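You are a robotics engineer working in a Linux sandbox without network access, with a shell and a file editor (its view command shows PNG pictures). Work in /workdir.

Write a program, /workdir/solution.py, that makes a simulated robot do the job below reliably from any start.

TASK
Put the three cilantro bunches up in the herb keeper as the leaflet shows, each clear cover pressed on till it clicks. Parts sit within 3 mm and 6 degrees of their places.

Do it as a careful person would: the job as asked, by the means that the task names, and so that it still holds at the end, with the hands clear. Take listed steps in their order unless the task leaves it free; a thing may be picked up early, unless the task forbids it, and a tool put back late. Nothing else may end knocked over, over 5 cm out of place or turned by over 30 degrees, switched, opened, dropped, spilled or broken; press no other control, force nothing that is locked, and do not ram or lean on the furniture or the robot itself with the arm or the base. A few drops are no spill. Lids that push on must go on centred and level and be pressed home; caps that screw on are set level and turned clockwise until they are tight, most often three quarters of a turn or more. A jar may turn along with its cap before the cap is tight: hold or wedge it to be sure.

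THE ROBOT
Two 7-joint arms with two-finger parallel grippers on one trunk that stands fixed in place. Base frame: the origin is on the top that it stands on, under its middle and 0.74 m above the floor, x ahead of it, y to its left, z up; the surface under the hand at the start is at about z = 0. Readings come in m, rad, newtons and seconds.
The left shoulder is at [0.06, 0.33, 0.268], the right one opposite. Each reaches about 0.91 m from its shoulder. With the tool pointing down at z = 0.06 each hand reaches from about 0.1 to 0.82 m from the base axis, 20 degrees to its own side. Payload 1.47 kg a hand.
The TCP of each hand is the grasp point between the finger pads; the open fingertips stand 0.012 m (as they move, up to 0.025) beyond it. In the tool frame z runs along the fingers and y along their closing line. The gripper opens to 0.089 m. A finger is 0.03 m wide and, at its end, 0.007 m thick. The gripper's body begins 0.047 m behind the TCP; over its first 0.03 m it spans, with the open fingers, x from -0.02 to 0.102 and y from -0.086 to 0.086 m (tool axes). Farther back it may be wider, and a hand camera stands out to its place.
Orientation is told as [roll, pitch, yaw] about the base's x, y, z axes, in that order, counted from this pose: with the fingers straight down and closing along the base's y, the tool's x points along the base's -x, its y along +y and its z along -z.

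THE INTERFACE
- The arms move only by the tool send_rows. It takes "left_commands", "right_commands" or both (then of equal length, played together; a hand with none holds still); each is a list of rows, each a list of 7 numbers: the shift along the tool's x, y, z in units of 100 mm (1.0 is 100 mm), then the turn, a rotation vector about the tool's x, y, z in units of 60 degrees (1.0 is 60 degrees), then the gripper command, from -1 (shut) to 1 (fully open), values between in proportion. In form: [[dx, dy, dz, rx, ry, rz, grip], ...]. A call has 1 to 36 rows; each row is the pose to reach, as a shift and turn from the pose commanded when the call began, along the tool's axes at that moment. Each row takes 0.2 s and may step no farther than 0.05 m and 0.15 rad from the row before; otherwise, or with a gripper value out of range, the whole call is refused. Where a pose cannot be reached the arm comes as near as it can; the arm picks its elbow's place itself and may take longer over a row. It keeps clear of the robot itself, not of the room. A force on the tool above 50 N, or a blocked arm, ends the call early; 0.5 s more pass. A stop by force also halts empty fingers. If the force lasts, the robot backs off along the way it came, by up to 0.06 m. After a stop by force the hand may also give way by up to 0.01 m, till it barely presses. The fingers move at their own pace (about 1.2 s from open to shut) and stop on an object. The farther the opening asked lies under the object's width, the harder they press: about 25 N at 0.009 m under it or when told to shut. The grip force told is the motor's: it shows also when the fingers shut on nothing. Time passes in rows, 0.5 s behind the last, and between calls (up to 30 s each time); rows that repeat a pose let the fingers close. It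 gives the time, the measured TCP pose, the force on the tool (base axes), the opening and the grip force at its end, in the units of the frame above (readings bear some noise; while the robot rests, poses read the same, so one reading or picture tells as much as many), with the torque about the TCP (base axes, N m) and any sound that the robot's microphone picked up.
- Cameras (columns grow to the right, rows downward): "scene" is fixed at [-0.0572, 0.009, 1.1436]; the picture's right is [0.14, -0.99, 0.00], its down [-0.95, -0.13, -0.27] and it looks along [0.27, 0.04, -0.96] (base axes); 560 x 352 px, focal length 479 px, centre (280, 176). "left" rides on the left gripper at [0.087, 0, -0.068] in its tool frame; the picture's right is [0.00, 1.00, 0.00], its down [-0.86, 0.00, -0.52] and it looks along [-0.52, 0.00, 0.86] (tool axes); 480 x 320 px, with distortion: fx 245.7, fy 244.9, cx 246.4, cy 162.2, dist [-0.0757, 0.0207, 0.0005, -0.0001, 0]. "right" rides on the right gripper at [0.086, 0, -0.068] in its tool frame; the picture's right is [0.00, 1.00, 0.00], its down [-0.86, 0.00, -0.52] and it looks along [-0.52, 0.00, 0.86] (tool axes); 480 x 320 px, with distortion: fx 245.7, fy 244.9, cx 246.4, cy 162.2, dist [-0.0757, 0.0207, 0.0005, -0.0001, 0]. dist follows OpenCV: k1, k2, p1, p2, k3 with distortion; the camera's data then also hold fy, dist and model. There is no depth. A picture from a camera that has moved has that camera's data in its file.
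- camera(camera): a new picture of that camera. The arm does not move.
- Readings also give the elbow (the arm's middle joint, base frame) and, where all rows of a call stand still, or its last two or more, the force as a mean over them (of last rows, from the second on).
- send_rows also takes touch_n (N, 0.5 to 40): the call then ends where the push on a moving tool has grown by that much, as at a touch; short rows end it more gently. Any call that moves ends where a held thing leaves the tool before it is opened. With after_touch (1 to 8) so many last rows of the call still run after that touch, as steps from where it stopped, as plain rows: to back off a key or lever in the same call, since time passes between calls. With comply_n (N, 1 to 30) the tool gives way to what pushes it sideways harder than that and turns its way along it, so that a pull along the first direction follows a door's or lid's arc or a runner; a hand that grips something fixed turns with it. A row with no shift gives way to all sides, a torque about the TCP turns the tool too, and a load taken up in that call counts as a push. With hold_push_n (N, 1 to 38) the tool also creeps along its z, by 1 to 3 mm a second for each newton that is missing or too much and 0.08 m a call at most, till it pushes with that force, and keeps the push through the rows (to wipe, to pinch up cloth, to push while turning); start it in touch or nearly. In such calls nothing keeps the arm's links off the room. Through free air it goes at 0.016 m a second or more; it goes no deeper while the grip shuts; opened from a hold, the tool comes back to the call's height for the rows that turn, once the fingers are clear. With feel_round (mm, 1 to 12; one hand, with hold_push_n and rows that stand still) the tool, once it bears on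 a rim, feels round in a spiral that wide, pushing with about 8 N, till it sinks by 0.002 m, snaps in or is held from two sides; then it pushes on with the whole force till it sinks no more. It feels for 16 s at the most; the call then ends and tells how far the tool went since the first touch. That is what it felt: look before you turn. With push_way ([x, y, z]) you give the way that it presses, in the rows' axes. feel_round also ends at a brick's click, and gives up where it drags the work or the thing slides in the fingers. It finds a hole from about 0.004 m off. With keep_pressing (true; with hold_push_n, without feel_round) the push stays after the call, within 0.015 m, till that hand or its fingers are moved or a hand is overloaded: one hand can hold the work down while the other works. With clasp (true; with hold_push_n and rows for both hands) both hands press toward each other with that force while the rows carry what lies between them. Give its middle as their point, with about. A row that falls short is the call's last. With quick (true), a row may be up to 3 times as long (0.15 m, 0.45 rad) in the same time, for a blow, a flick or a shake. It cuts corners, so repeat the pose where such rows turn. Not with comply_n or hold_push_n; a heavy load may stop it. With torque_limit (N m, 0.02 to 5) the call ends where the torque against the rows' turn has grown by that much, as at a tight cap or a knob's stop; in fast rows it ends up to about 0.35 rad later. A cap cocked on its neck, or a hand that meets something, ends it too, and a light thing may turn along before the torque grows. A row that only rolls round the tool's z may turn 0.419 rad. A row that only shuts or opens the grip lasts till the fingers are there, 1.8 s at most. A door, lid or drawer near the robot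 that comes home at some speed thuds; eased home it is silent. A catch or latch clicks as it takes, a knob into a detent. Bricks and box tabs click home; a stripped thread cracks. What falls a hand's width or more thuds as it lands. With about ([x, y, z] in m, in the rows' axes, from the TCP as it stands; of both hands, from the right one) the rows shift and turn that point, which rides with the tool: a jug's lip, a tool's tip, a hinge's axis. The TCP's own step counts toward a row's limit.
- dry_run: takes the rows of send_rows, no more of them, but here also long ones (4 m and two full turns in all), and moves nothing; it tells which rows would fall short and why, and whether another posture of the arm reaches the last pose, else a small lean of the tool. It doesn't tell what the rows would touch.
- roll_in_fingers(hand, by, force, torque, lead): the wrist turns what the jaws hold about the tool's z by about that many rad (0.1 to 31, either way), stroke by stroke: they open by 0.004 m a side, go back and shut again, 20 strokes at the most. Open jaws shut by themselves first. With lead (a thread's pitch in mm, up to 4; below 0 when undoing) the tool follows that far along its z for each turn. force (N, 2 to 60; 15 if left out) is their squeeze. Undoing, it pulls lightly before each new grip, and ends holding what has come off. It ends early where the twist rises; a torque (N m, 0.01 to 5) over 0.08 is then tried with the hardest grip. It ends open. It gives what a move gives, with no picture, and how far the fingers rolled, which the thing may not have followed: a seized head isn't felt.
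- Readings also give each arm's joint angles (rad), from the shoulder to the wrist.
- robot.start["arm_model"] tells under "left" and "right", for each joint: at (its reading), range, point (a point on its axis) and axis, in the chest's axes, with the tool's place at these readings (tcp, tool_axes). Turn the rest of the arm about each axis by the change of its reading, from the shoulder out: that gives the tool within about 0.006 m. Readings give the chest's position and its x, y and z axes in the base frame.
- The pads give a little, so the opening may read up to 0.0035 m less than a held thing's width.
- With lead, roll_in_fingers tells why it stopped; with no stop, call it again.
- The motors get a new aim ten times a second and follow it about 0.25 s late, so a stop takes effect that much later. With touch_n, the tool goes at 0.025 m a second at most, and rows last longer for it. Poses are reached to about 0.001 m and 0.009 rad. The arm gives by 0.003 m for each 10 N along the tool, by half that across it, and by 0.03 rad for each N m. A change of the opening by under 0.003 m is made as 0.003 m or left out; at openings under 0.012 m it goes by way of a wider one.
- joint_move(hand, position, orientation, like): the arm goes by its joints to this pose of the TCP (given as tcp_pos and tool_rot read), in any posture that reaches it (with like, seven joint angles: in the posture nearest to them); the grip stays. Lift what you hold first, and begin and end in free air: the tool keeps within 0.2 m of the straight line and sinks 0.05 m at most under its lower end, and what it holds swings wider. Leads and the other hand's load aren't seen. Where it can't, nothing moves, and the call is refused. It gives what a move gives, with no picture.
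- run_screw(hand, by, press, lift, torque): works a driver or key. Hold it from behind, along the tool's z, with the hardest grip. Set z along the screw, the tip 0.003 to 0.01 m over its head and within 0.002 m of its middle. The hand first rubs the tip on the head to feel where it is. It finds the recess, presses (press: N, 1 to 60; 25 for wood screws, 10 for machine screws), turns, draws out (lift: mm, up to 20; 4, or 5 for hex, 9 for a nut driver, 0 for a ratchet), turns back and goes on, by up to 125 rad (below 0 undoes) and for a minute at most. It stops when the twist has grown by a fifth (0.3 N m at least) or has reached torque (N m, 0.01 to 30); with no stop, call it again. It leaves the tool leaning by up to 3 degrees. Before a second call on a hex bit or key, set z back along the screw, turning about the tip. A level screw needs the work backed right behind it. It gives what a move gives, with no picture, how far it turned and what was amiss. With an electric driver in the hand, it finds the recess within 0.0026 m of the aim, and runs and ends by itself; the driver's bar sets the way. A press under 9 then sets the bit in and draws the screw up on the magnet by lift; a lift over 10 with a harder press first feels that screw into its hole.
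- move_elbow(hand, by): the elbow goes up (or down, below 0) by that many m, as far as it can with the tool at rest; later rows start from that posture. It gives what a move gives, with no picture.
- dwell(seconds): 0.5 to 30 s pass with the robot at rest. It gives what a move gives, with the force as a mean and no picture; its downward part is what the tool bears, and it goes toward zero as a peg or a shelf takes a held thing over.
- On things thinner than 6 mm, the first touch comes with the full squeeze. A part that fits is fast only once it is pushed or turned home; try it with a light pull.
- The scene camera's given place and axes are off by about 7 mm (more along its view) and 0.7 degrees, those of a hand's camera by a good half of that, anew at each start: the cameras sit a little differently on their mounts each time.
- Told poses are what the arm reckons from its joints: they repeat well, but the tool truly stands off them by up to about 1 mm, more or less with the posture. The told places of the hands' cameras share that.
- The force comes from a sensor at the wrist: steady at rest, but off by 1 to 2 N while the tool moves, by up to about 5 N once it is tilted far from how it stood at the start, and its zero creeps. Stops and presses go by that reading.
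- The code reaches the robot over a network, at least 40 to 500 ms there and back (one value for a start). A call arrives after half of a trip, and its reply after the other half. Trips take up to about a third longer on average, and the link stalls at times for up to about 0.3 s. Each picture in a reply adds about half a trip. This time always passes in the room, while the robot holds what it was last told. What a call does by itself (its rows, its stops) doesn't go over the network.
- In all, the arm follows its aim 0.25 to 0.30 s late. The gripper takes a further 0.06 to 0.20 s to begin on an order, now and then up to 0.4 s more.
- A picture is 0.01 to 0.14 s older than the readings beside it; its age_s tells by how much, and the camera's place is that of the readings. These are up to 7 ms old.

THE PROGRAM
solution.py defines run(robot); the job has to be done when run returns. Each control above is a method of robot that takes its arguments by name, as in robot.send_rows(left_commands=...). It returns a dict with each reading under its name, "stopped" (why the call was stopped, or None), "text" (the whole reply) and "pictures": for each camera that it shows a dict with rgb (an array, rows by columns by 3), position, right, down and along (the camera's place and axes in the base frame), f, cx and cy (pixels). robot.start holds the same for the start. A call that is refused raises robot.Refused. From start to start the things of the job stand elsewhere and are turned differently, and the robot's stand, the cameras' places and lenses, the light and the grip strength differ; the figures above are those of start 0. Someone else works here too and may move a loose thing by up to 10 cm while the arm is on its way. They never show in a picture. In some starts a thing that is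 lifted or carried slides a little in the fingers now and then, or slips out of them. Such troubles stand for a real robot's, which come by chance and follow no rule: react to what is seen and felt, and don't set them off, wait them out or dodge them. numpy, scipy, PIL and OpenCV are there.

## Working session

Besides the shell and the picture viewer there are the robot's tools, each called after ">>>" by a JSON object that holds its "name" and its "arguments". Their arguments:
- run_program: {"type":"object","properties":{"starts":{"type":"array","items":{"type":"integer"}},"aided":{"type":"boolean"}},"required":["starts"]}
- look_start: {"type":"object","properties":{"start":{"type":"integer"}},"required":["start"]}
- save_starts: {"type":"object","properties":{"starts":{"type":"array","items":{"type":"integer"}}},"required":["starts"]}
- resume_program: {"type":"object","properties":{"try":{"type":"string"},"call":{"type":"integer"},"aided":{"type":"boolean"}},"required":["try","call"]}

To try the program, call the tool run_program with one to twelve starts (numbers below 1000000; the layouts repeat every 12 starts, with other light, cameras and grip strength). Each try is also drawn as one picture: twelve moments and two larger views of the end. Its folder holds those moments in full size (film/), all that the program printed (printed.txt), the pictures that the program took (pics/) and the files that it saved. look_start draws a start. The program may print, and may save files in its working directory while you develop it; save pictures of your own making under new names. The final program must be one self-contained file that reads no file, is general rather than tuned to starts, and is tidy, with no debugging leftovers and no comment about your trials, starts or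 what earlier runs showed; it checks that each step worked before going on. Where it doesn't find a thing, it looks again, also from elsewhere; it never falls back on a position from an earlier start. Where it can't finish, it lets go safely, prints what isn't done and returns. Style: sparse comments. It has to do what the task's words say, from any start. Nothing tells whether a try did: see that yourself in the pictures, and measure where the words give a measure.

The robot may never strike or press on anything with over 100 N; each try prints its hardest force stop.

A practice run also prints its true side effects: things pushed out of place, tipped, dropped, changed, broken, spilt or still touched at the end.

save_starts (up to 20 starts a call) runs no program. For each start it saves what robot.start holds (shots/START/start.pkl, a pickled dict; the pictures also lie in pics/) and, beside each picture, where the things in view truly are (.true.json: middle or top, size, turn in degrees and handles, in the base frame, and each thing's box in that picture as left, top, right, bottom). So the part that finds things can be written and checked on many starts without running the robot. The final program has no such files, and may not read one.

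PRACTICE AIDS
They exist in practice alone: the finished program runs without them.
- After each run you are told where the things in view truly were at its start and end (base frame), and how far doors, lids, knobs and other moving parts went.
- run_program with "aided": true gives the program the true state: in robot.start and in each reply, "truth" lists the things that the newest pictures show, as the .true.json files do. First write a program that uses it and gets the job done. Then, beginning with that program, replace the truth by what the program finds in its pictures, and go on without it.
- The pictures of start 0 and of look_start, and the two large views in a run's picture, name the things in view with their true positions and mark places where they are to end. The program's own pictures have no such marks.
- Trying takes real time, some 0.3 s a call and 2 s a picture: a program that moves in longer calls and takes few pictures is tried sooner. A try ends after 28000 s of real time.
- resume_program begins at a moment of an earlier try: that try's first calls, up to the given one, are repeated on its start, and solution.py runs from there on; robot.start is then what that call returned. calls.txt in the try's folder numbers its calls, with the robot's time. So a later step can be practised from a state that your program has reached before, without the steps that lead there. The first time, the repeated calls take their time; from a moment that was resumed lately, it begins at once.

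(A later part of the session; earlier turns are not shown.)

```bash
cd /workdir; cat src/i_job*
```

```text
# ---------------------------------------------------------------- the job

class Job:
    def __init__(self, robot):
        self.robot = robot
        self.left, self.right = self.arms = [Arm(robot, side) for side in SIDES]
        self.scene = Scene(np.array(robot.start["pictures"]["scene"]["position"]))
        self.round, self.doubted, self.unfound = 0, None, 0
        self.tries = dict.fromkeys(KINDS, 0)

    def other(self, arm):
        return self.right if arm is self.left else self.left

    def obstacles(self, arm, without=None):
        return self.scene.solids(without) + [self.other(arm).body()]

    # ------------------------------------------------------------ moving through the air

    def find_way(self, arm, postures, far):
        """A free way above the loose parts to one of the postures: straight, with a small detour or, if far, any.

        If it can be, a load is kept over the near part of the table, where it stays within reach should it drop."""
        obstacles, balls = self.obstacles(arm), arm.balls(fine=True)
        searches = [(), (0.25, 0.4, 0.6), (0.4, 0.9, 1.3)][:2 + far]
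        for spreads, close in [(s, True) for s in searches if arm.grip] + [(s, False) for s in searches]:
            for q in postures[:4]:
                ends = [tool_points(*pose, balls) for pose in ((arm.p, arm.R), tool_pose(arm.side, q))]
                floor = min(CLUTTER_TOP, (np.array(ends)[..., 2] - balls[:, 3]).min()) - 0.024
                front = max(0.56, np.max(ends, (0, 1))[0] + 0.04)
                fences = [self.scene.wall(0.03)] + close * [Box((front + 1, 0, 0), np.eye(3), (1, 2, 2))]
                space = Space(arm.side, obstacles + [table(floor)], balls, fences)
                way = space.route(arm.q, q, spreads)
                if way:
                    log("way", spreads, close, len(way))
                    return space, way
        return None, []

    def travel(self, arm, postures, far=True):
        """Takes the arm to one of these postures, and plans anew if it gets off the way; returns whether it did."""
        for _ in range(3):
            space, way = self.find_way(arm, postures, far)
            if not way:
                break
            if all(space.passable(arm.q, q, 0.012) and arm.joint_line(q) for q in way):
                log("travel", arm.side, len(way), "miss", np.abs(arm.q - way[-1]).max(), "t", arm.reply["time_s"])
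                return True
            log("off the way", arm.side, len(way))
        log("no way", arm.side, len(postures))
        return False

    def travel_to_any(self, arm, poses, margin=0.025, also=(), far=False, fuss=0.3):
        postures = np.vstack([all_postures(arm.side, p, R, 30) for p, R in poses])
        gap = Space(arm.side, self.obstacles(arm) + [table(CLUTTER_TOP - 0.03), *also], arm.balls()).gap(postures)
        cost = norm(postures - arm.q) + 3 * tightness(gap, 0.06) + fuss * awkwardness(postures)
        order = np.argsort(cost)
        return self.travel(arm, postures[order[gap[order] > margin]][::5], far)

    def hover(self, arm, place, **options):
        """Takes the hand to a place with the fingers straight down; returns whether it could."""
        return self.travel_to_any(arm, [(place, R @ DOWN) for R in rot_z(ROLLS[::3])], far=True, **options)

    def park(self, arm):
        place = np.array([0.27, 0.34 * arm.outward, 0.42])
        if norm(arm.p - place) > 0.03:
            self.hover(arm, place, margin=0.035, fuss=0.8)
        if arm.asked < FULL_OPENING - 0.003 and not arm.grip:
            arm.set_opening(FULL_OPENING)

    def point_camera(self, arm, eye, target, downs=range(0, 360, 30), needed=False):
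        """Aims the camera so that the target shows clear of the fingers; downs are headings for the picture's foot."""
        for far in (False, True)[:1 + needed]:
            for lift in (0.0, 0.05, 0.1):
                poses = [arm.lens.tool_pose(eye + lift * Z, target, down) for down in heading(np.radians(downs))]
                if self.travel_to_any(arm, poses, far=far):
                    return True
        return False

    # ------------------------------------------------------------ looking

    def view(self, arm, focus):
        """A view from the arm's camera, without what the arms hide of things that are as far off as the focus."""
        view, other = View(arm.picture(), arm.lens).hide_fingers(arm.opening), self.other(arm)
        hand = hand_balls(other.opening, True)
        hand = np.c_[tool_points(other.p, other.R, hand), hand[:, 3] + 0.001]
        view.hide_balls(np.vstack([arm.links()[LINK_FRAME < 5], other.links(), hand]), norm(focus - view.eye) + 0.03)
        return view

    def find_base(self, arm):
        """Looks down on the table's middle, then on other spots, till the keeper base shows; returns that picture."""
        for spot in np.array([(0.35, 0, 0), (0.3, 0.15 * arm.outward, 0), (0.3, -0.15 * arm.outward, 0), (0.5, 0, 0)]):
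            if self.point_camera(arm, spot + [-0.08, 0, 0.52], spot, (-20, 0, 20, 160, 180, 200), needed=True):
                picture = arm.picture()
                view = View(picture, arm.lens)
                pose, match = find_keeper(view, spot, (0.16, 0.24), np.radians(np.arange(-90, 90, 4)))
                log("keeper", pose, match)
                if match > 0.72:
                    self.scene.keeper = Keeper(pose)
                    arm.lens.white = self.scene.keeper.white([view])
                    return picture
        raise Trouble("the keeper base was not found")

    def first_look(self):
        """Finds the base, the leaflet and the table's sides from high above."""
        for arm in self.arms:
            arm.move(np.r_[arm.p[:2], max(arm.p[2], 0.38)])
        views = []
        for arm in self.arms[::-1]:
            self.park(self.other(arm))
            views.append(View(self.find_base(arm), arm.lens).hide_fingers(arm.opening))
            spot = np.array([0.42, 0.36 * arm.outward, 0])
            if self.point_camera(arm, np.array([0.3, 0.28 * arm.outward, 0.52]), spot, needed=True):
                views.append(self.view(arm, spot))
        self.scene.measure_room(views, 0.02)

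    def calibrate(self, arm):
        """Fits the arm's camera to the empty base, seen from all round; returns those views."""
        keeper = self.scene.keeper
        self.park(self.other(arm))
        for shift in np.array([(0, 0, 0), (-0.03, 0, 0.02), (0.02, 0, -0.01)]):
            pictures = []
            for x, y, z, down in ((-0.09, 0, 0.22, 0), (0, 0.09, 0.23, -90), (0, -0.09, 0.23, 90), (0.04, 0, 0.32, 0)):
                eye, downs = keeper.centre + shift + [x, y * arm.outward, z], down * arm.outward + np.arange(-30, 31, 15)
                if self.point_camera(arm, eye, keeper.centre + BASE_TOP * Z, downs, needed=len(pictures) < 2):
                    pictures.append(arm.picture())
            if len(pictures) > 1:
                keeper.pose = find_keeper(View(pictures[0], arm.lens), keeper.pose, (0.12, 0.12),
                                          keeper.pose[2] + np.radians(np.arange(-20, 21, 2)))[0]
                if calibrate(keeper, arm.lens, pictures):
                    return [View(picture, arm.lens).hide_fingers(arm.opening) for picture in pictures]
        raise Trouble("the keeper base was not seen clearly")

    def arms_for(self, point):
        """Both arms, the one that is better placed for a point first."""
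        return self.arms if point[1] > self.scene.keeper.pose[1] + 0.02 else self.arms[::-1]

    def look_around(self, spot, height=0.28):
        """Views of a spot on the table from three sides, other ones each time."""
        spot = np.clip(spot, (0.1, self.scene.edges[1], 0), (0.75, self.scene.edges[0], 0.1))
        arm, other = self.arms_for(spot)
        self.park(other)
        self.round += 1
        views = []
        for way in heading(np.radians(np.array([0, 120, 240]) + 50 * self.round)):
            eye = spot * [1, 1, 0] + 0.11 * way + height * Z
            eye[1] = np.clip(eye[1], self.scene.edges[1] + 0.1, self.scene.edges[0] - 0.06)
            if self.point_camera(arm, eye, spot):
                views.append(self.view(arm, spot))
        return views

    def survey(self, arm):
        y = self.scene.edges[arm is self.right] - 0.2 * arm.outward
        x = self.scene.keeper.pose[0]
        return [view for dx in (-0.1, 0.1) for view in self.look_around(np.array([x + dx, y, 0.02]), 0.32)]

    def get_to_know(self):
        self.first_look()
        views = [view for arm in self.arms for view in self.calibrate(arm) + self.survey(arm)]
        self.scene.lost_at = self.scene.keeper.centre
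        self.scene.measure_room(views, 0.004)
        self.scene.measure_boards(views)
        self.scene.update(views)

    def search(self, near):
        """Looks over the table, from near outward, for the parts that went missing since the last search."""
        left, right = self.scene.edges
        spots = grid([0.14, 0.36, 0.58, 0.74], np.linspace(right + 0.13, left - 0.13, 4), [0.02])
        for spot in [near * [1, 1, 0] + 0.02 * Z, *spots[np.argsort(norm(spots - near))]]:
            if self.scene.missing(*KINDS) > self.unfound:
                self.scene.update(self.look_around(spot))
        self.unfound = self.scene.missing(*KINDS)

    def look_closely(self, kind):
        """Makes sure of the parts that may have moved, and of those of a kind that were seen poorly or from afar."""
        for _ in range(3):
            vague = [part for part in self.scene.loose if not part.views or part.kind is kind and (
                part.met < kind.least_met or sum(norm(view.eye - part.centre) < 0.36 for view in part.views) < 2)]
            if not vague:
                return
            together = [part.centre for part in vague if norm(part.centre - vague[0].centre) < 0.2]
            self.scene.update(self.look_around(np.mean(together, 0)))
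            self.search(self.scene.lost_at)

    def review_keeper(self):
        scene = self.scene
        views = self.look_around(scene.keeper.centre + 0.07 * Z, 0.3)
        if len(views) < 2:
            return
        empty = scene.open_slots(CUP)
        if scene.keeper.refit(views, empty)[1] < 0.25:
            pose = find_keeper(views[0], scene.keeper.pose, (0.12, 0.12), np.radians(np.arange(-40, 41, 3)))[0]
            keeper, met = Keeper(pose).refit(views, empty, (8, 6, 4, 3, 2, 1.5), 0.01)
            scene.keeper = keeper if met > 0.35 else scene.keeper
        scene.update(views)
        for slot, kinds in enumerate(scene.slots):
            following = KINDS[len(kinds):3][:1]
            if scene.missing(*following) > 0 and scene.is_seated(*following, slot, views):
                kinds.extend(following)
            elif kinds and not scene.is_seated(kinds[-1], slot, views):
                self.press_home(self.right if slot else self.left, slot)
        log("slots", [len(kinds) for kinds in scene.slots])

    # ------------------------------------------------------------ taking a part

    def slot_put(self, arm, grip, slot, without=None):
        kind = grip.held.kind
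        goal = self.scene.goal(kind, slot)
        goal.centre[2] += grip.drop(self.scene.top(slot))
        depth = self.scene.top(slot) - goal.at(kind.low)[2]
        put = Put(arm, self.obstacles(arm, without), goal, grip, depth + 0.045)
        if depth < 0.005:  # it would be let go before it is in
            put.costs[:] = np.inf
        return put

    def plan_to_slot(self, arm, part, slot, without, limit=6.0):
        self.park(self.other(arm))
        return plan_transfer(arm, part, self.obstacles(arm, without),
                             lambda grip: self.slot_put(arm, grip, slot, without), limit)

    def choose(self, kind):
        """The arm, loose part and slot that are easiest to bring together, with the plan for it."""
        usual = self.left if kind in (CUP, HOLDER) else self.right
        for arm in (usual, self.other(usual)):
            for slot in self.scene.open_slots(kind)[::-arm.outward]:
                best = None
                for part in self.scene.loose_parts(kind):
                    plan = self.plan_to_slot(arm, part, slot, part, best[3][0] - 0.3 if best else 6.0)
                    best = (arm, part, slot, plan) if plan else best
                if best:
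                    return best
        return None

    def take(self, arm, part, grip, pick):
        kind = part.kind
        log("take", arm.side, kind.name, part.centre, part.axis, "grip", grip.held.centre, grip.held.axis, "costs",
            grip.cost, pick.cost, "R", pick.R[:, 2], pick.R[:, 0])
        if arm.opening < pick.opening:
            arm.set_opening(pick.opening)
        if not self.travel(arm, pick.postures):
            arm.snags.append((pick.p, pick.R))
            raise Trouble(f"there is no way to the {kind.name}", part.centre)
        arm.set_opening(pick.opening)
        view = self.view(arm, part.centre)
        seen = confirm(part, [view], spread=(.003, .003, .003, .05, .05))
        if seen and seen.matches(part, 0.006, 0.15):
            seen = fit_part(part, [view] + part.views[:4], (3,))
        elif self.doubted is not None and norm(self.doubted - part.centre) < 0.004:
            seen = part
        else:
            self.doubted = part.centre
            raise Trouble(f"the {kind.name} is not where it was", part.centre)
        report_part("before", seen)
        p, R = grip.nearest_pose(seen, pick.R)
        arm.move(p - 0.04 * R[:, 2], R, step=0.005, touch_n=4) or arm.creep(p)
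        log("at part", (arm.p - p) * 1000, arm.force)
        if norm(arm.p - p) > 0.004 or not arm.shut_on(grip):
            arm.snags.append((p, R))
            arm.move(pick.start, pick.R, step=0.015)
            raise Trouble(f"the {kind.name} could not be gripped", part.centre)
        self.scene.remove(part)
        if arm.move(p + pick.end - pick.p, R, step=0.012):
            raise Trouble(f"the {kind.name} could not be lifted", part.centre)
        log("lifted", arm.opening, arm.squeeze, arm.force)

    # ------------------------------------------------------------ laying a part down

    def resting_places(self, arm, part):
        return self.scene.resting_places(part, np.array([0.38, self.scene.keeper.pose[1] + 0.2 * arm.outward, 0]))

    def lay_down(self, arm, places):
        """Leaves the held part at the first of these places that can be reached, or else there as it comes."""
        places = list(places)
        for place in places:
            put = Put(arm, self.obstacles(arm), place, arm.grip, 0.11).best()
            if put and self.travel(arm, put.postures):
                log("lay down", place.centre, place.axis)
                arm.move(put.p + 0.03 * Z, put.R, step=0.005, touch_n=4) or arm.creep(put.p - 0.012 * Z)
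                arm.let_go(put)
                self.scene.loose.append(place)
                return
        if not any(self.hover(arm, place.middle() + 0.25 * Z) for place in places[:6]):
            self.park(arm)
        start = arm.p
        arm.creep(start * [1, 1, 0])
        arm.grip = None
        arm.set_opening(FULL_OPENING)
        arm.move(start)
        raise Trouble("a part was set down as it came", start)

    def shift(self, part, places, suits=lambda arm, place: True):
        """Moves a loose part to the first of the places(arm) that suits; returns whether there was a way to."""
        for arm in self.arms_for(part.centre):
            self.park(self.other(arm))
            obstacles = self.obstacles(arm, part)
            for place in places(arm):
                plan = plan_transfer(arm, part, obstacles, lambda grip: Put(arm, obstacles, place, grip, 0.11))
                if plan and suits(arm, place):
                    self.take(arm, part, *plan[1:3])
                    self.lay_down(arm, [place, *self.resting_places(arm, part)])
                    return True
        return False

    def make_reachable(self, kind):
        """Moves a part that can't be put up from where it lies, or else one that hems it in, to an open place."""
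        parts, slot = self.scene.loose_parts(kind), self.scene.open_slots(kind)[0]
        around = [other for other in self.scene.loose if other not in parts
                  and any(clearance(other.rods(), part.skin(), 0.0) < 0.05 for part in parts)]
        for part in parts + around:
            if self.shift(part, lambda arm: self.resting_places(arm, part),
                          lambda arm, place: part in around or self.plan_to_slot(arm, place, slot, part)):
                return
        self.tries[kind] += 3
        raise Trouble(f"no {kind.name} can be reached", parts[0].centre)

    def secure_cover(self):
        """Stands up the cover that would roll off the table most easily when the herb board is jogged."""
        self.look_closely(COVER)
        cover = min(self.scene.loose_parts(COVER), key=self.scene.roll_to_edge, default=None)
        log("runs", [self.scene.roll_to_edge(part) for part in self.scene.loose_parts(COVER)])
        if cover and self.scene.roll_to_edge(cover) < 0.055:
            self.shift(cover, lambda arm: sorted(self.resting_places(arm, cover),
                                                 key=lambda place: (place.can_roll(), round(abs(place.axis[1])))))

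    # ------------------------------------------------------------ putting a part up

    def post_watcher(self, arm, put):
        """Brings the other arm's camera to where it sees the held part from the side; False if it can't."""
        watcher, held = self.other(arm), arm.grip.part(arm.p, arm.R)
        end = held.at(held.kind.low)
        down = follow(arm.side, arm.q, put.p, put.R)
        postures = [q for q in (down, follow(arm.side, down, put.end, put.R)) if np.isfinite(q).all()]
        ways = directions([50, 65], 14)
        hand, links = hand_balls(arm.opening), arm.links()
        blocking = [Balls(tool_points(arm.p, arm.R, hand), hand[:, 3]), Balls(links[:, :3], links[:, 3])]
        beside = [part for part in self.scene.put_up() if norm((part.centre - end)[:2]) > 0.04]
        blocking += self.scene.fixtures() + [rod for part in beside for rod in part.rods()]
        greens = [rod for part in beside if part.kind is BUNCH for rod in part.rods()]
        marks = [end, end - 0.075 * Z] if held.kind is COVER else [end + 0.01 * Z]
        rays = ways[:, None] * np.linspace(0.03, 0.28, 18)[:, None]
        sight = clearance(blocking, np.hstack([mark + rays for mark in marks]), 0.0)
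        behind = clearance(greens, marks[-1] - rays, 0.0)
        across = np.abs(unit(ways * [1, 1, 0]) @ arm.R[:, 1])
        cost = 1 - across + tightness(sight, 0.025) + 0.3 * tightness(np.maximum(behind, 0), 0.02) + 0.3 * ways[:, 2]
        cost += 0.15 * norm(end + 0.25 * ways - watcher.p)
        target = end - min(0.05, (end[2] - BASE_TOP) / 2) * Z
        for i in np.argsort(cost)[:24]:
            for distance in (0.23, 0.29):
                poses = [watcher.lens.tool_pose(end + distance * ways[i], target, down)
                         for down in heading(ROLLS[::3]) @ frame_about(ways[i]).T]
                if sight[i] > 0 and self.travel_to_any(watcher, poses, also=[arm.body(q) for q in postures]):
                    log("watcher", ways[i], distance, "across", across[i], "sight", sight[i], "behind", behind[i])
                    return True
        log("no watcher")
        return False

    def insert(self, arm, slot, put, views):
        """Lowers the held part into its slot; returns whether it got there."""
        scene, kind = self.scene, arm.grip.held.kind
        keeper, met = scene.keeper.refit(views, scene.open_slots(CUP))
        if met < 0.1 and len(views) > 1:
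            raise Trouble("the keeper base is not where it was")
        goal = scene.goal(kind, slot, Keeper((keeper.pose + scene.keeper.pose) / 2) if met > 0.3 else None)
        goal.centre[2] += arm.grip.drop(scene.top(slot))
        p, R = arm.grip.nearest_pose(goal, put.R)
        rim = p + (scene.top(slot) - goal.at(kind.low)[2]) * Z
        aside = np.zeros(3)
        if kind is COVER:
            bunch = leaning_bunch(scene.goal(BUNCH, slot), views)
            report_part("leaning", bunch)
            aside = (bunch.at(BUNCH.high - 0.012) - goal.centre) * [1, 1, 0]
        if arm.move(rim + aside + 0.008 * Z, R, step=0.005, touch_n=4):
            return False
        if kind is COVER and (arm.creep(rim + aside - 0.02 * Z) > 0.004 or arm.creep(rim - 0.055 * Z) > 0.004):
            log("on leaves", (arm.p - rim) * 1000)
            return False
        short = arm.creep(p - (0.0 if kind is BUNCH else 0.002) * Z)
        log("down", (arm.p - p) * 1000, arm.force)
        for reach in {CUP: (4,), HOLDER: (4,), BUNCH: (), COVER: (5, 9)}[kind]:
            if short > 0.007:
                arm.push_down(8, rows=3, feel_round=reach)
                short = arm.creep(np.r_[arm.p[:2], p[2] - 0.002]) if arm.p[2] > p[2] else 0
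                log("down again", (arm.p - p) * 1000, arm.force)
        return short < (0.012 if kind is BUNCH else 0.007)

    def measure_grip(self, arm, lookers):
        """Finds how the part sits in the fingers; returns the views, and whether it sits about as was thought."""
        guess = arm.grip.part(arm.p, arm.R)
        views = [self.view(looker, guess.centre) for looker in lookers]
        seen = held_part(guess, views) or guess
        arm.grip = Grip(Part(seen.kind, (seen.centre - arm.p) @ arm.R, seen.axis @ arm.R), arm.grip.width)
        log("hold", (seen.centre - guess.centre) * 1000, np.degrees(angle_between(seen.axis, guess.axis)))
        report_part("held", seen)
        return views, seen.matches(guess, 0.006, 0.1)

    def put_up(self, arm, slot, put):
        scene, kind, watcher = self.scene, arm.grip.held.kind, self.other(arm)
        for attempt in range(5):
            self.park(watcher)
            put = self.slot_put(arm, arm.grip, slot).best() if attempt else put
            if not put:
                raise Trouble(f"there is no way to the keeper with the {kind.name}")
            if not self.travel(arm, put.postures):
                arm.snags.append((put.p, put.R))
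                continue
            log("put", slot, put.cost, put.R[:, 2], put.R[:, 0])
            lookers = [arm, watcher] if self.post_watcher(arm, put) else [arm]
            views, as_planned = self.measure_grip(arm, lookers)
            if as_planned:
                if self.insert(arm, slot, put, views):
                    break
                arm.snags.append((put.p, put.R))
                arm.move(np.r_[arm.p[:2], put.start[2]], step=0.01)
        else:
            raise Trouble(f"the {kind.name} does not go into its place")
        if kind is COVER and (arm.push_down(13) or arm.push_down(20)):
            scene.clicked.add(slot)
        scene.slots[slot].append(kind)
        arm.let_go(put)
        arm.snags.clear()
        goal = scene.goal(kind, slot)
        if kind is COVER:
            seated = slot in scene.clicked
        else:
            seated = scene.is_seated(kind, slot, [self.view(looker, goal.centre) for looker in lookers])
        if not seated and not self.press_home(arm, slot):
            raise Trouble(f"the {kind.name} is not in its place", goal.centre)

    def press_home(self, arm, slot):
        """Presses a slot's top part home with the fingertips; if it isn't felt to be there, strikes it off the slot."""
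        kind, seated = self.scene.slots[slot][-1], False
        if kind in RIM_OPENING:
            self.park(self.other(arm))
            top = self.scene.goal(kind, slot).at(kind.high) + finger_tip(RIM_OPENING[kind]) * Z
            above = top + (0.06 if kind is COVER else 0.08) * Z
            if not self.hover(arm, above):
                raise Trouble(f"there is no way to the top of the {kind.name}")
            arm.set_opening(RIM_OPENING[kind])
            arm.move(top + 0.025 * Z, step=0.005, touch_n=4) or arm.creep(top - 0.007 * Z)
            log("top", kind.name, (arm.p - top) * 1000)
            seated = slot in self.scene.clicked and abs(arm.p[2] - top[2]) < 0.003
            if not seated and -0.004 < arm.p[2] - top[2] < 0.015:
                if any(arm.push_down(force) for force in ((13, 22, 34) if kind is COVER else (10,))):
                    self.scene.clicked.add(slot)
                seated = arm.p[2] - top[2] < (0.006 if kind is COVER else 0.002)
                log("pressed", (arm.p - top) * 1000)
            arm.move(above, step=0.015)
        if not seated:
            self.scene.slots[slot].pop()
            self.scene.clicked.discard(slot)
        return seated

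    # ------------------------------------------------------------ the whole

    def bring(self, kind):
        self.look_closely(kind)
        if not self.scene.loose_parts(kind):
            self.tries[kind] += 3
            self.unfound = 0
            raise Trouble(f"no {kind.name} is in sight", self.scene.lost_at)
        choice = self.choose(kind)
        if not choice:
            return self.make_reachable(kind)
        arm, part, slot, (_, grip, pick, put) = choice
        self.take(arm, part, grip, pick)
        self.put_up(arm, slot, put)

    def empty_hands(self):
        for arm in self.arms:
            arm.read(self.robot.dwell(seconds=0.5))
            if arm.grip:
                self.park(self.other(arm))
                self.lay_down(arm, self.resting_places(arm, arm.grip.held))

    def recover(self, trouble):
        """Empties the hands and finds out anew where things are."""
        self.empty_hands()
        near = self.scene.keeper.centre if trouble.near is None else trouble.near
        at_keeper = self.scene.keeper.box().distance(near * [1, 1, 0]) < 0.01
        if not at_keeper:
            self.scene.update(self.look_around(near))
        if at_keeper or self.scene.missing(*KINDS) > self.unfound:
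            self.review_keeper()
        self.search(near)

    def attempt(self, step, *arguments):
        """Runs a step, and after trouble gets back to a known state."""
        for _ in range(5):
            try:
                return step(*arguments)
            except Trouble as trouble:
                log("TROUBLE", trouble, trouble.near)
                step, arguments = self.recover, [trouble]
            except ValueError as error:
                log("TROUBLE", traceback.format_exc())
                step, arguments = self.recover, [Trouble(f"the pictures made no sense: {error}")]
        raise arguments[0]

    def put_all_up(self):
        while kind := next((kind for kind in KINDS if self.scene.open_slots(kind) and self.tries[kind] < 12), None):
            if kind is BUNCH and not self.tries[kind]:
                self.attempt(self.secure_cover)
            self.tries[kind] += 1
            self.attempt(self.bring, kind)

    def work(self):
        self.get_to_know()
        self.attempt(self.search, self.scene.keeper.centre)
        self.put_all_up()
        self.attempt(self.review_keeper)
        self.put_all_up()

    def finish(self):
        """Leaves the hands empty and clear; returns what is not done."""
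        try:
            self.empty_hands()
            for arm in self.arms:
                self.park(arm)
        except Trouble as trouble:
            print("The hands could not be cleared:", trouble)
        slots = self.scene.slots
        return ([f"place {slot + 1} has no {KINDS[len(kinds)].name}" for slot, kinds in enumerate(slots) if COVER not in kinds]
                + [f"cover {slot + 1} did not click" for slot, kinds in enumerate(slots)
                   if COVER in kinds and slot not in self.scene.clicked])


def run(robot):
    job = Job(robot)
    try:
        job.work()
    except (Trouble, ValueError) as trouble:
        print("Stopped:", trouble)
    undone = job.finish()
    print("Not done: " + "; ".join(undone) if undone else "Done: all three covers clicked.")
```

```bash
cd /workdir; cat src/g_plan.py; cat src/a_head.py
```

```text
# ---------------------------------------------------------------- planning grasps

CLUTTER_TOP = 0.135  # no loose part reaches higher
ROLLS = np.radians(np.arange(0, 360, 10))


class Grip:
    """A part as it sits between the fingers, in the tool frame."""

    def __init__(self, held, width, cost=0.0):
        self.held, self.width, self.cost = held, width, cost

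    def tool_poses(self, part, rolls):
        R = frame_about(part.axis) @ rot_z(rolls) @ frame_about(self.held.axis, Y).T
        return part.centre - R @ self.held.centre, R

    def nearest_pose(self, part, R):
        """The tool pose for having the part there that is turned least from R."""
        R = swing(R @ self.held.axis, part.axis) @ R
        return part.centre - R @ self.held.centre, R

    def part(self, p, R):
        return Part(self.held.kind, p + R @ self.held.centre, R @ self.held.axis)

    def drop(self, top):
        """How far above its seat the part has to be let go for the fingers to stay above top."""
        kind = self.held.kind
        fingers = hand_balls(self.width, True)
        fingers = fingers[clearance(self.held.rods(), fingers[:, None, :3], fingers[:, 3:]) < 0.012]
        reach = ((fingers[:, :3] - self.held.centre) @ self.held.axis - fingers[:, 3]).min()
        return max(top + 0.002 - kind.seat - reach, 0) if kind in (HOLDER, BUNCH) else 0.0

    def load(self):
        skin = self.held.skin()
        return np.c_[skin, np.zeros(len(skin))]


def list_grips(kind):
    """Grips that leave the hand clear of the part, the surest first. Lean is the tool's angle to the part's axis."""
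    grips = []
    for rank, (height, width) in enumerate(kind.holds):
        hand = hand_balls(width + 0.004, fine=True)
        for lean in np.radians([0] + [way * a for a in (15, 30, 45, 55, 65, 75, 90, 105, 120, 135, 150) for way in (1, -1)]):
            axis = np.array([np.sin(lean), 0, -np.cos(lean)])
            for depth in (0.017, 0.012, 0.008, 0.005):
                held = Part(kind, (finger_tip(width) - depth) * Z - height * axis, axis)
                margin = np.where(hand[:, 2] > -0.02, 0.0, 0.005)
                if clearance(held.rods(), hand[:, :3], hand[:, 3] + margin) > 0:
                    cost = 0.3 * rank + 0.7 * (abs(lean) - kind.lean) ** 2 + (0.017 - depth) ** 2 * 8000
                    cost += 0.25 * (lean > 0.6)  # the camera would not see the lower end
                    grips.append(Grip(held, width, cost))
    return sorted(grips, key=lambda grip: grip.cost)


def near(obstacles, point, reach):
    return [obstacle for obstacle in obstacles if obstacle.distance(point[None])[0] < reach]


def hand_gaps(obstacles, p, R, balls):
    """Clearance of the hand; its body, which is known less well than the fingers, is taken to be larger."""
    return clearance(obstacles, tool_points(p, R, balls), balls[:, 3] + np.where(balls[:, 2] < -0.04, 0.004, 0))


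def straight(a, b):
    return np.linspace(a, b, int(norm(b - a) / 0.035) + 2)[1:]


def tightness(gap, wanted):
    return np.maximum(1 - gap / wanted, 0) ** 2


def lowest(p, R, balls):
    return (tool_points(p, R, balls)[..., 2] - balls[:, 3]).min(-1)


def best_postures(arm, space, R, stops):
    """Postures at the first stop from which the tool can go straight through the others, and their costs."""
    def room(q):
        return np.minimum(space.arm_gap(q), 0.1 * (shoulder_play(q) - 0.2)) if len(q) else np.zeros(0)

    first = all_postures(arm.side, stops[0], R, 36)
    gap = room(first)
    cost = 0.12 * norm(first - arm.q) + 0.1 * np.abs(first[:, 1] - 0.2) + tightness(gap, 0.05)
    keep = np.argsort(cost + 99 * (gap < 0.012))[:min(24, (gap >= 0.012).sum())]
    first, gap, q = first[keep], gap[keep], first[keep]
    for p in np.vstack([straight(a, b) for a, b in zip(stops, stops[1:])] + [np.zeros((0, 3))]):
        if not len(q):
            break
        after = follow(arm.side, q, p, R)
        keep = within_limits(after, 0.15) & (np.abs(after - q).max(-1) < 0.35)
        first, q = first[keep], after[keep]
        gap = np.minimum(gap[keep], room(q))
    first, gap = first[gap > 0.01], gap[gap > 0.01]
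    cost = 0.12 * norm(first - arm.q) + 1.5 * tightness(gap, 0.045) + tightness(np.abs(np.sin(first[:, 5])), 0.3)
    cost += 0.08 * awkwardness(first)
    return first[np.argsort(cost)], np.sort(cost)


class Approach:
    """The tool, turned as R, goes from start to p and on to end; postures are those that the arm may start in."""

    def __init__(self, cost, postures, R, start, p, end, opening):
        self.cost, self.postures, self.R, self.opening = cost, postures, R, opening
        self.start, self.p, self.end = start, p, end


def passes(obstacles, a, b, R, balls):
    return hand_gaps(obstacles, np.linspace(a, b, int(norm(b - a) / 0.012) + 2), R, balls).min() > 0.0005


def back_off(obstacles, p, R, balls):
    """A place behind p on the tool's axis, above all loose parts if that can be."""
    needed = (CLUTTER_TOP - lowest(p, R, balls)) / max(-R[2, 2], 0.3)
    for length in np.unique(np.clip([needed, 0.7 * needed, 0], 0.06, 0.15))[::-1]:
        start = p - length * R[:, 2]
        if hand_gaps(obstacles, start, R, balls) > 0.006 and passes(obstacles, p, start, R, balls):
            return start
    return None


class Moves:
    """The ways for an arm to have a part at some pose in some grip: one for each roll about the part's axis."""

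    def __init__(self, arm, others, part, grip):
        self.arm, self.others, self.part, self.grip = arm, others, part, grip
        self.close_by = near(others, part.centre, 0.35)
        p, R = grip.tool_poses(part, ROLLS)
        usable = (R[:, 2, 2] < 0.05) & (np.abs(R[:, 2, 1]) < 0.6)
        self.p, self.R = p[usable], R[usable]
        self.costs = (0.25 * angle_between(self.R[:, :, 0], arm.R[:, 0]) / np.pi + 0.3 * (1 + self.R[:, 2, 2])
                      + 3 * self.R[:, 2, 1] ** 2)
        for p, R in arm.snags:
            self.costs[(norm(self.p - p) < 0.015) & ((self.R * R).sum((1, 2)) > 2.85)] += 2.0

    def gaps(self, opening, obstacles):
        gaps, open_ = np.full(len(self.p), -1.0), np.isfinite(self.costs)
        if open_.any():
            gaps[open_] = hand_gaps(obstacles, self.p[open_], self.R[open_], hand_balls(opening, True))
        return gaps

    def bound(self):
        return self.costs.min(initial=np.inf)

    def best(self):
        space = Space(self.arm.side, self.others, hand_balls(0.07))
        best, found = None, 0
        for i in np.argsort(self.costs):
            if not np.isfinite(self.costs[i]) or found == 4 or (best and self.costs[i] + 0.15 >= best.cost):
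                break
            reachable = all_postures(self.arm.side, self.p[i], self.R[i], 24)
            stops = len(reachable) and space.arm_gap(reachable).max() > 0.008 and self.stops(i)
            postures, extra = best_postures(self.arm, space, self.R[i], stops) if stops else ((), ())
            found += len(extra) > 0
            if len(extra) and (best is None or self.costs[i] + extra[0] < best.cost):
                best = Approach(self.costs[i] + extra[0], postures, self.R[i], *stops, self.openings[i])
        return best


class Pick(Moves):
    """Going to a part along the tool's axis and lifting it."""

    def __init__(self, arm, others, part, grip):
        super().__init__(arm, others, part, grip)
        around = near(self.close_by, part.centre, 0.22)
        shut = self.gaps(grip.width, around)
        self.costs[shut < 0.001] = np.inf
        openings = np.minimum(grip.width + np.array([0.024, 0.016, 0.010]), FULL_OPENING)
        gaps = np.array([np.minimum(shut, self.gaps(opening, around + part.rods())) for opening in openings])
        costs = np.where(gaps > 0.001, 1.5 * tightness(gaps, 0.009), np.inf)
        self.openings, self.costs = openings[costs.argmin(0)], self.costs + costs.min(0)

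    def stops(self, i):
        p, R = self.p[i], self.R[i]
        start = back_off(self.close_by + self.part.rods(), p, R, hand_balls(self.openings[i], True))
        if start is None:
            return None
        balls = np.vstack([hand_balls(self.grip.width, True), self.grip.load() - [0, 0, 0, 0.008]])
        rise = np.clip(CLUTTER_TOP + 0.008 - lowest(p, R, balls), 0.04, 0.15)
        in_the_way = [solid for solid in self.close_by if hand_gaps([solid], p, R, balls) > 0.0005]
        ways = [Z] + [unit(Z + lean * a) for lean in (0.4, 0.9) for a in (-R[:, 2], *directions([90], 45))]
        for end in [p + length * way for length in (rise, 0.06) for way in ways]:
            if hand_gaps(self.close_by, end, R, balls) > 0.012 and passes(in_the_way, p, end, R, balls):
                return start, p, end
        return None


class Put(Moves):
    """Lowering a held part to its goal from a height of lead above it, and drawing back."""

    def __init__(self, arm, others, goal, grip, lead):
        super().__init__(arm, others, goal, grip)
        self.lead = lead
        around = near(self.close_by, goal.centre, 0.22)
        shut = self.gaps(grip.width + 0.003, around)
        if goal.kind is COVER:  # it starts off centre, over the leaning bunch
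            shut = np.minimum(shut, hand_gaps(around, self.p + 0.075 * Z, self.R, hand_balls(grip.width)) - 0.008)
        # a bunch's leaves catch on fingers that are not opened wide
        play, risk = np.array([(0.044, 0), (0.034, 0.3), (0.014, 1.5)] if goal.kind is BUNCH else [(0.014, 0)]).T
        openings = np.minimum(grip.width + play, FULL_OPENING)
        gaps = np.array([np.minimum(shut, self.gaps(opening, around)) for opening in openings])
        costs = np.where(gaps > 0.0005, 1.5 * tightness(gaps, 0.012) + risk[:, None], np.inf)
        self.openings, self.costs = openings[costs.argmin(0)], self.costs + costs.min(0)

    def stops(self, i):
        p, R = self.p[i], self.R[i]
        start = p + self.lead * Z
        end = back_off(self.close_by, p, R, hand_balls(self.openings[i], True))
        free = end is not None and passes(self.close_by, p, start, R, hand_balls(self.grip.width + 0.003, True))
        return (start, p, end) if free else None


def plan_transfer(arm, part, obstacles, put_for, limit=8.0):
    """The best (cost, grip, pick, put) under a limit for taking a part to a goal; put_for gives a grip's Put."""
    queue = [(grip.cost + 0.5, k, grip, None, None) for k, grip in enumerate(GRIPS[part.kind])]
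    best, tried = None, 0
    while queue and queue[0][0] < (best[0] - 0.5 if best else limit) and tried < (5 if best else 30):
        _, k, grip, pick, put = heapq.heappop(queue)
        if pick is None:
            pick = Pick(arm, obstacles, part, grip)
            if pick.bound() < limit:
                put = put_for(grip)
                heapq.heappush(queue, (grip.cost + pick.bound() + put.bound(), k, grip, pick, put))
            continue
        tried += 1
        pick = pick.best()
        put = pick and put.best()
        if put and grip.cost + pick.cost + put.cost < (best[0] if best else limit):
            best = (grip.cost + pick.cost + put.cost, grip, pick, put)
    return best


GRIPS = {kind: list_grips(kind) for kind in KINDS}


"""Puts three cilantro bunches up in the herb keeper: cups, stem holders, bunches, covers."""
import heapq
from contextlib import suppress
from functools import lru_cache

import cv2
import numpy as np
from scipy.spatial.transform import Rotation

X, Y, Z = np.eye(3)
DOWN = np.diag([-1.0, 1.0, -1.0])
MIRROR = np.diag([1.0, -1.0, 1.0])
SIDES = ("left", "right")


class Trouble(Exception):
    """A step did not work out; near is where to look for what it was about."""

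    def __init__(self, message, near=None):
        super().__init__(message)
        self.near = near


def norm(v):
    return np.sqrt(np.einsum("...i,...i", v, v))


def unit(v):
    return v / np.maximum(norm(v), 1e-12)[..., None]


def turn(rotvec):
    return Rotation.from_rotvec(rotvec).as_matrix()


def rotvec(R):
    return Rotation.from_matrix(R).as_rotvec()


def roll_pitch_yaw(R):
    yaw = np.arctan2(R[1, 0], R[0, 0])
    rest = rot_z(-yaw) @ R
    return [float(np.arctan2(-rest[1, 2], rest[1, 1])), float(np.arctan2(-rest[2, 0], rest[0, 0])), float(yaw)]


def axis_turn(angle, i, j):
    angle = np.asarray(angle, float)
    R = np.zeros(angle.shape + (3, 3))
    R[..., 3 - i - j, 3 - i - j] = 1
    R[..., i, i] = R[..., j, j] = np.cos(angle)
    R[..., j, i] = np.sin(angle)
    R[..., i, j] = -R[..., j, i]
    return R


def rot_z(angle):
    return axis_turn(angle, 0, 1)


def rot_y(angle):
    return axis_turn(angle, 2, 0)


def heading(angle):
    return np.stack([np.cos(angle), np.sin(angle), 0 * angle], -1)


def angle_between(a, b):
    return np.arccos(np.clip((a * b).sum(-1), -1, 1))


def swing(a, b):
    """The shortest turn that takes direction a to b."""
    return turn(unit(np.cross(a, b)) * angle_between(a, b))


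def frame_about(axis, x=None):
    """Axes (as columns) whose z is the given one and whose x is near the given one."""
    x = unit(np.cross(Z if abs(axis[2]) < 0.7 else X, axis) if x is None else x - (x @ axis) * axis)
    return np.stack([x, np.cross(axis, x), axis], -1)
```

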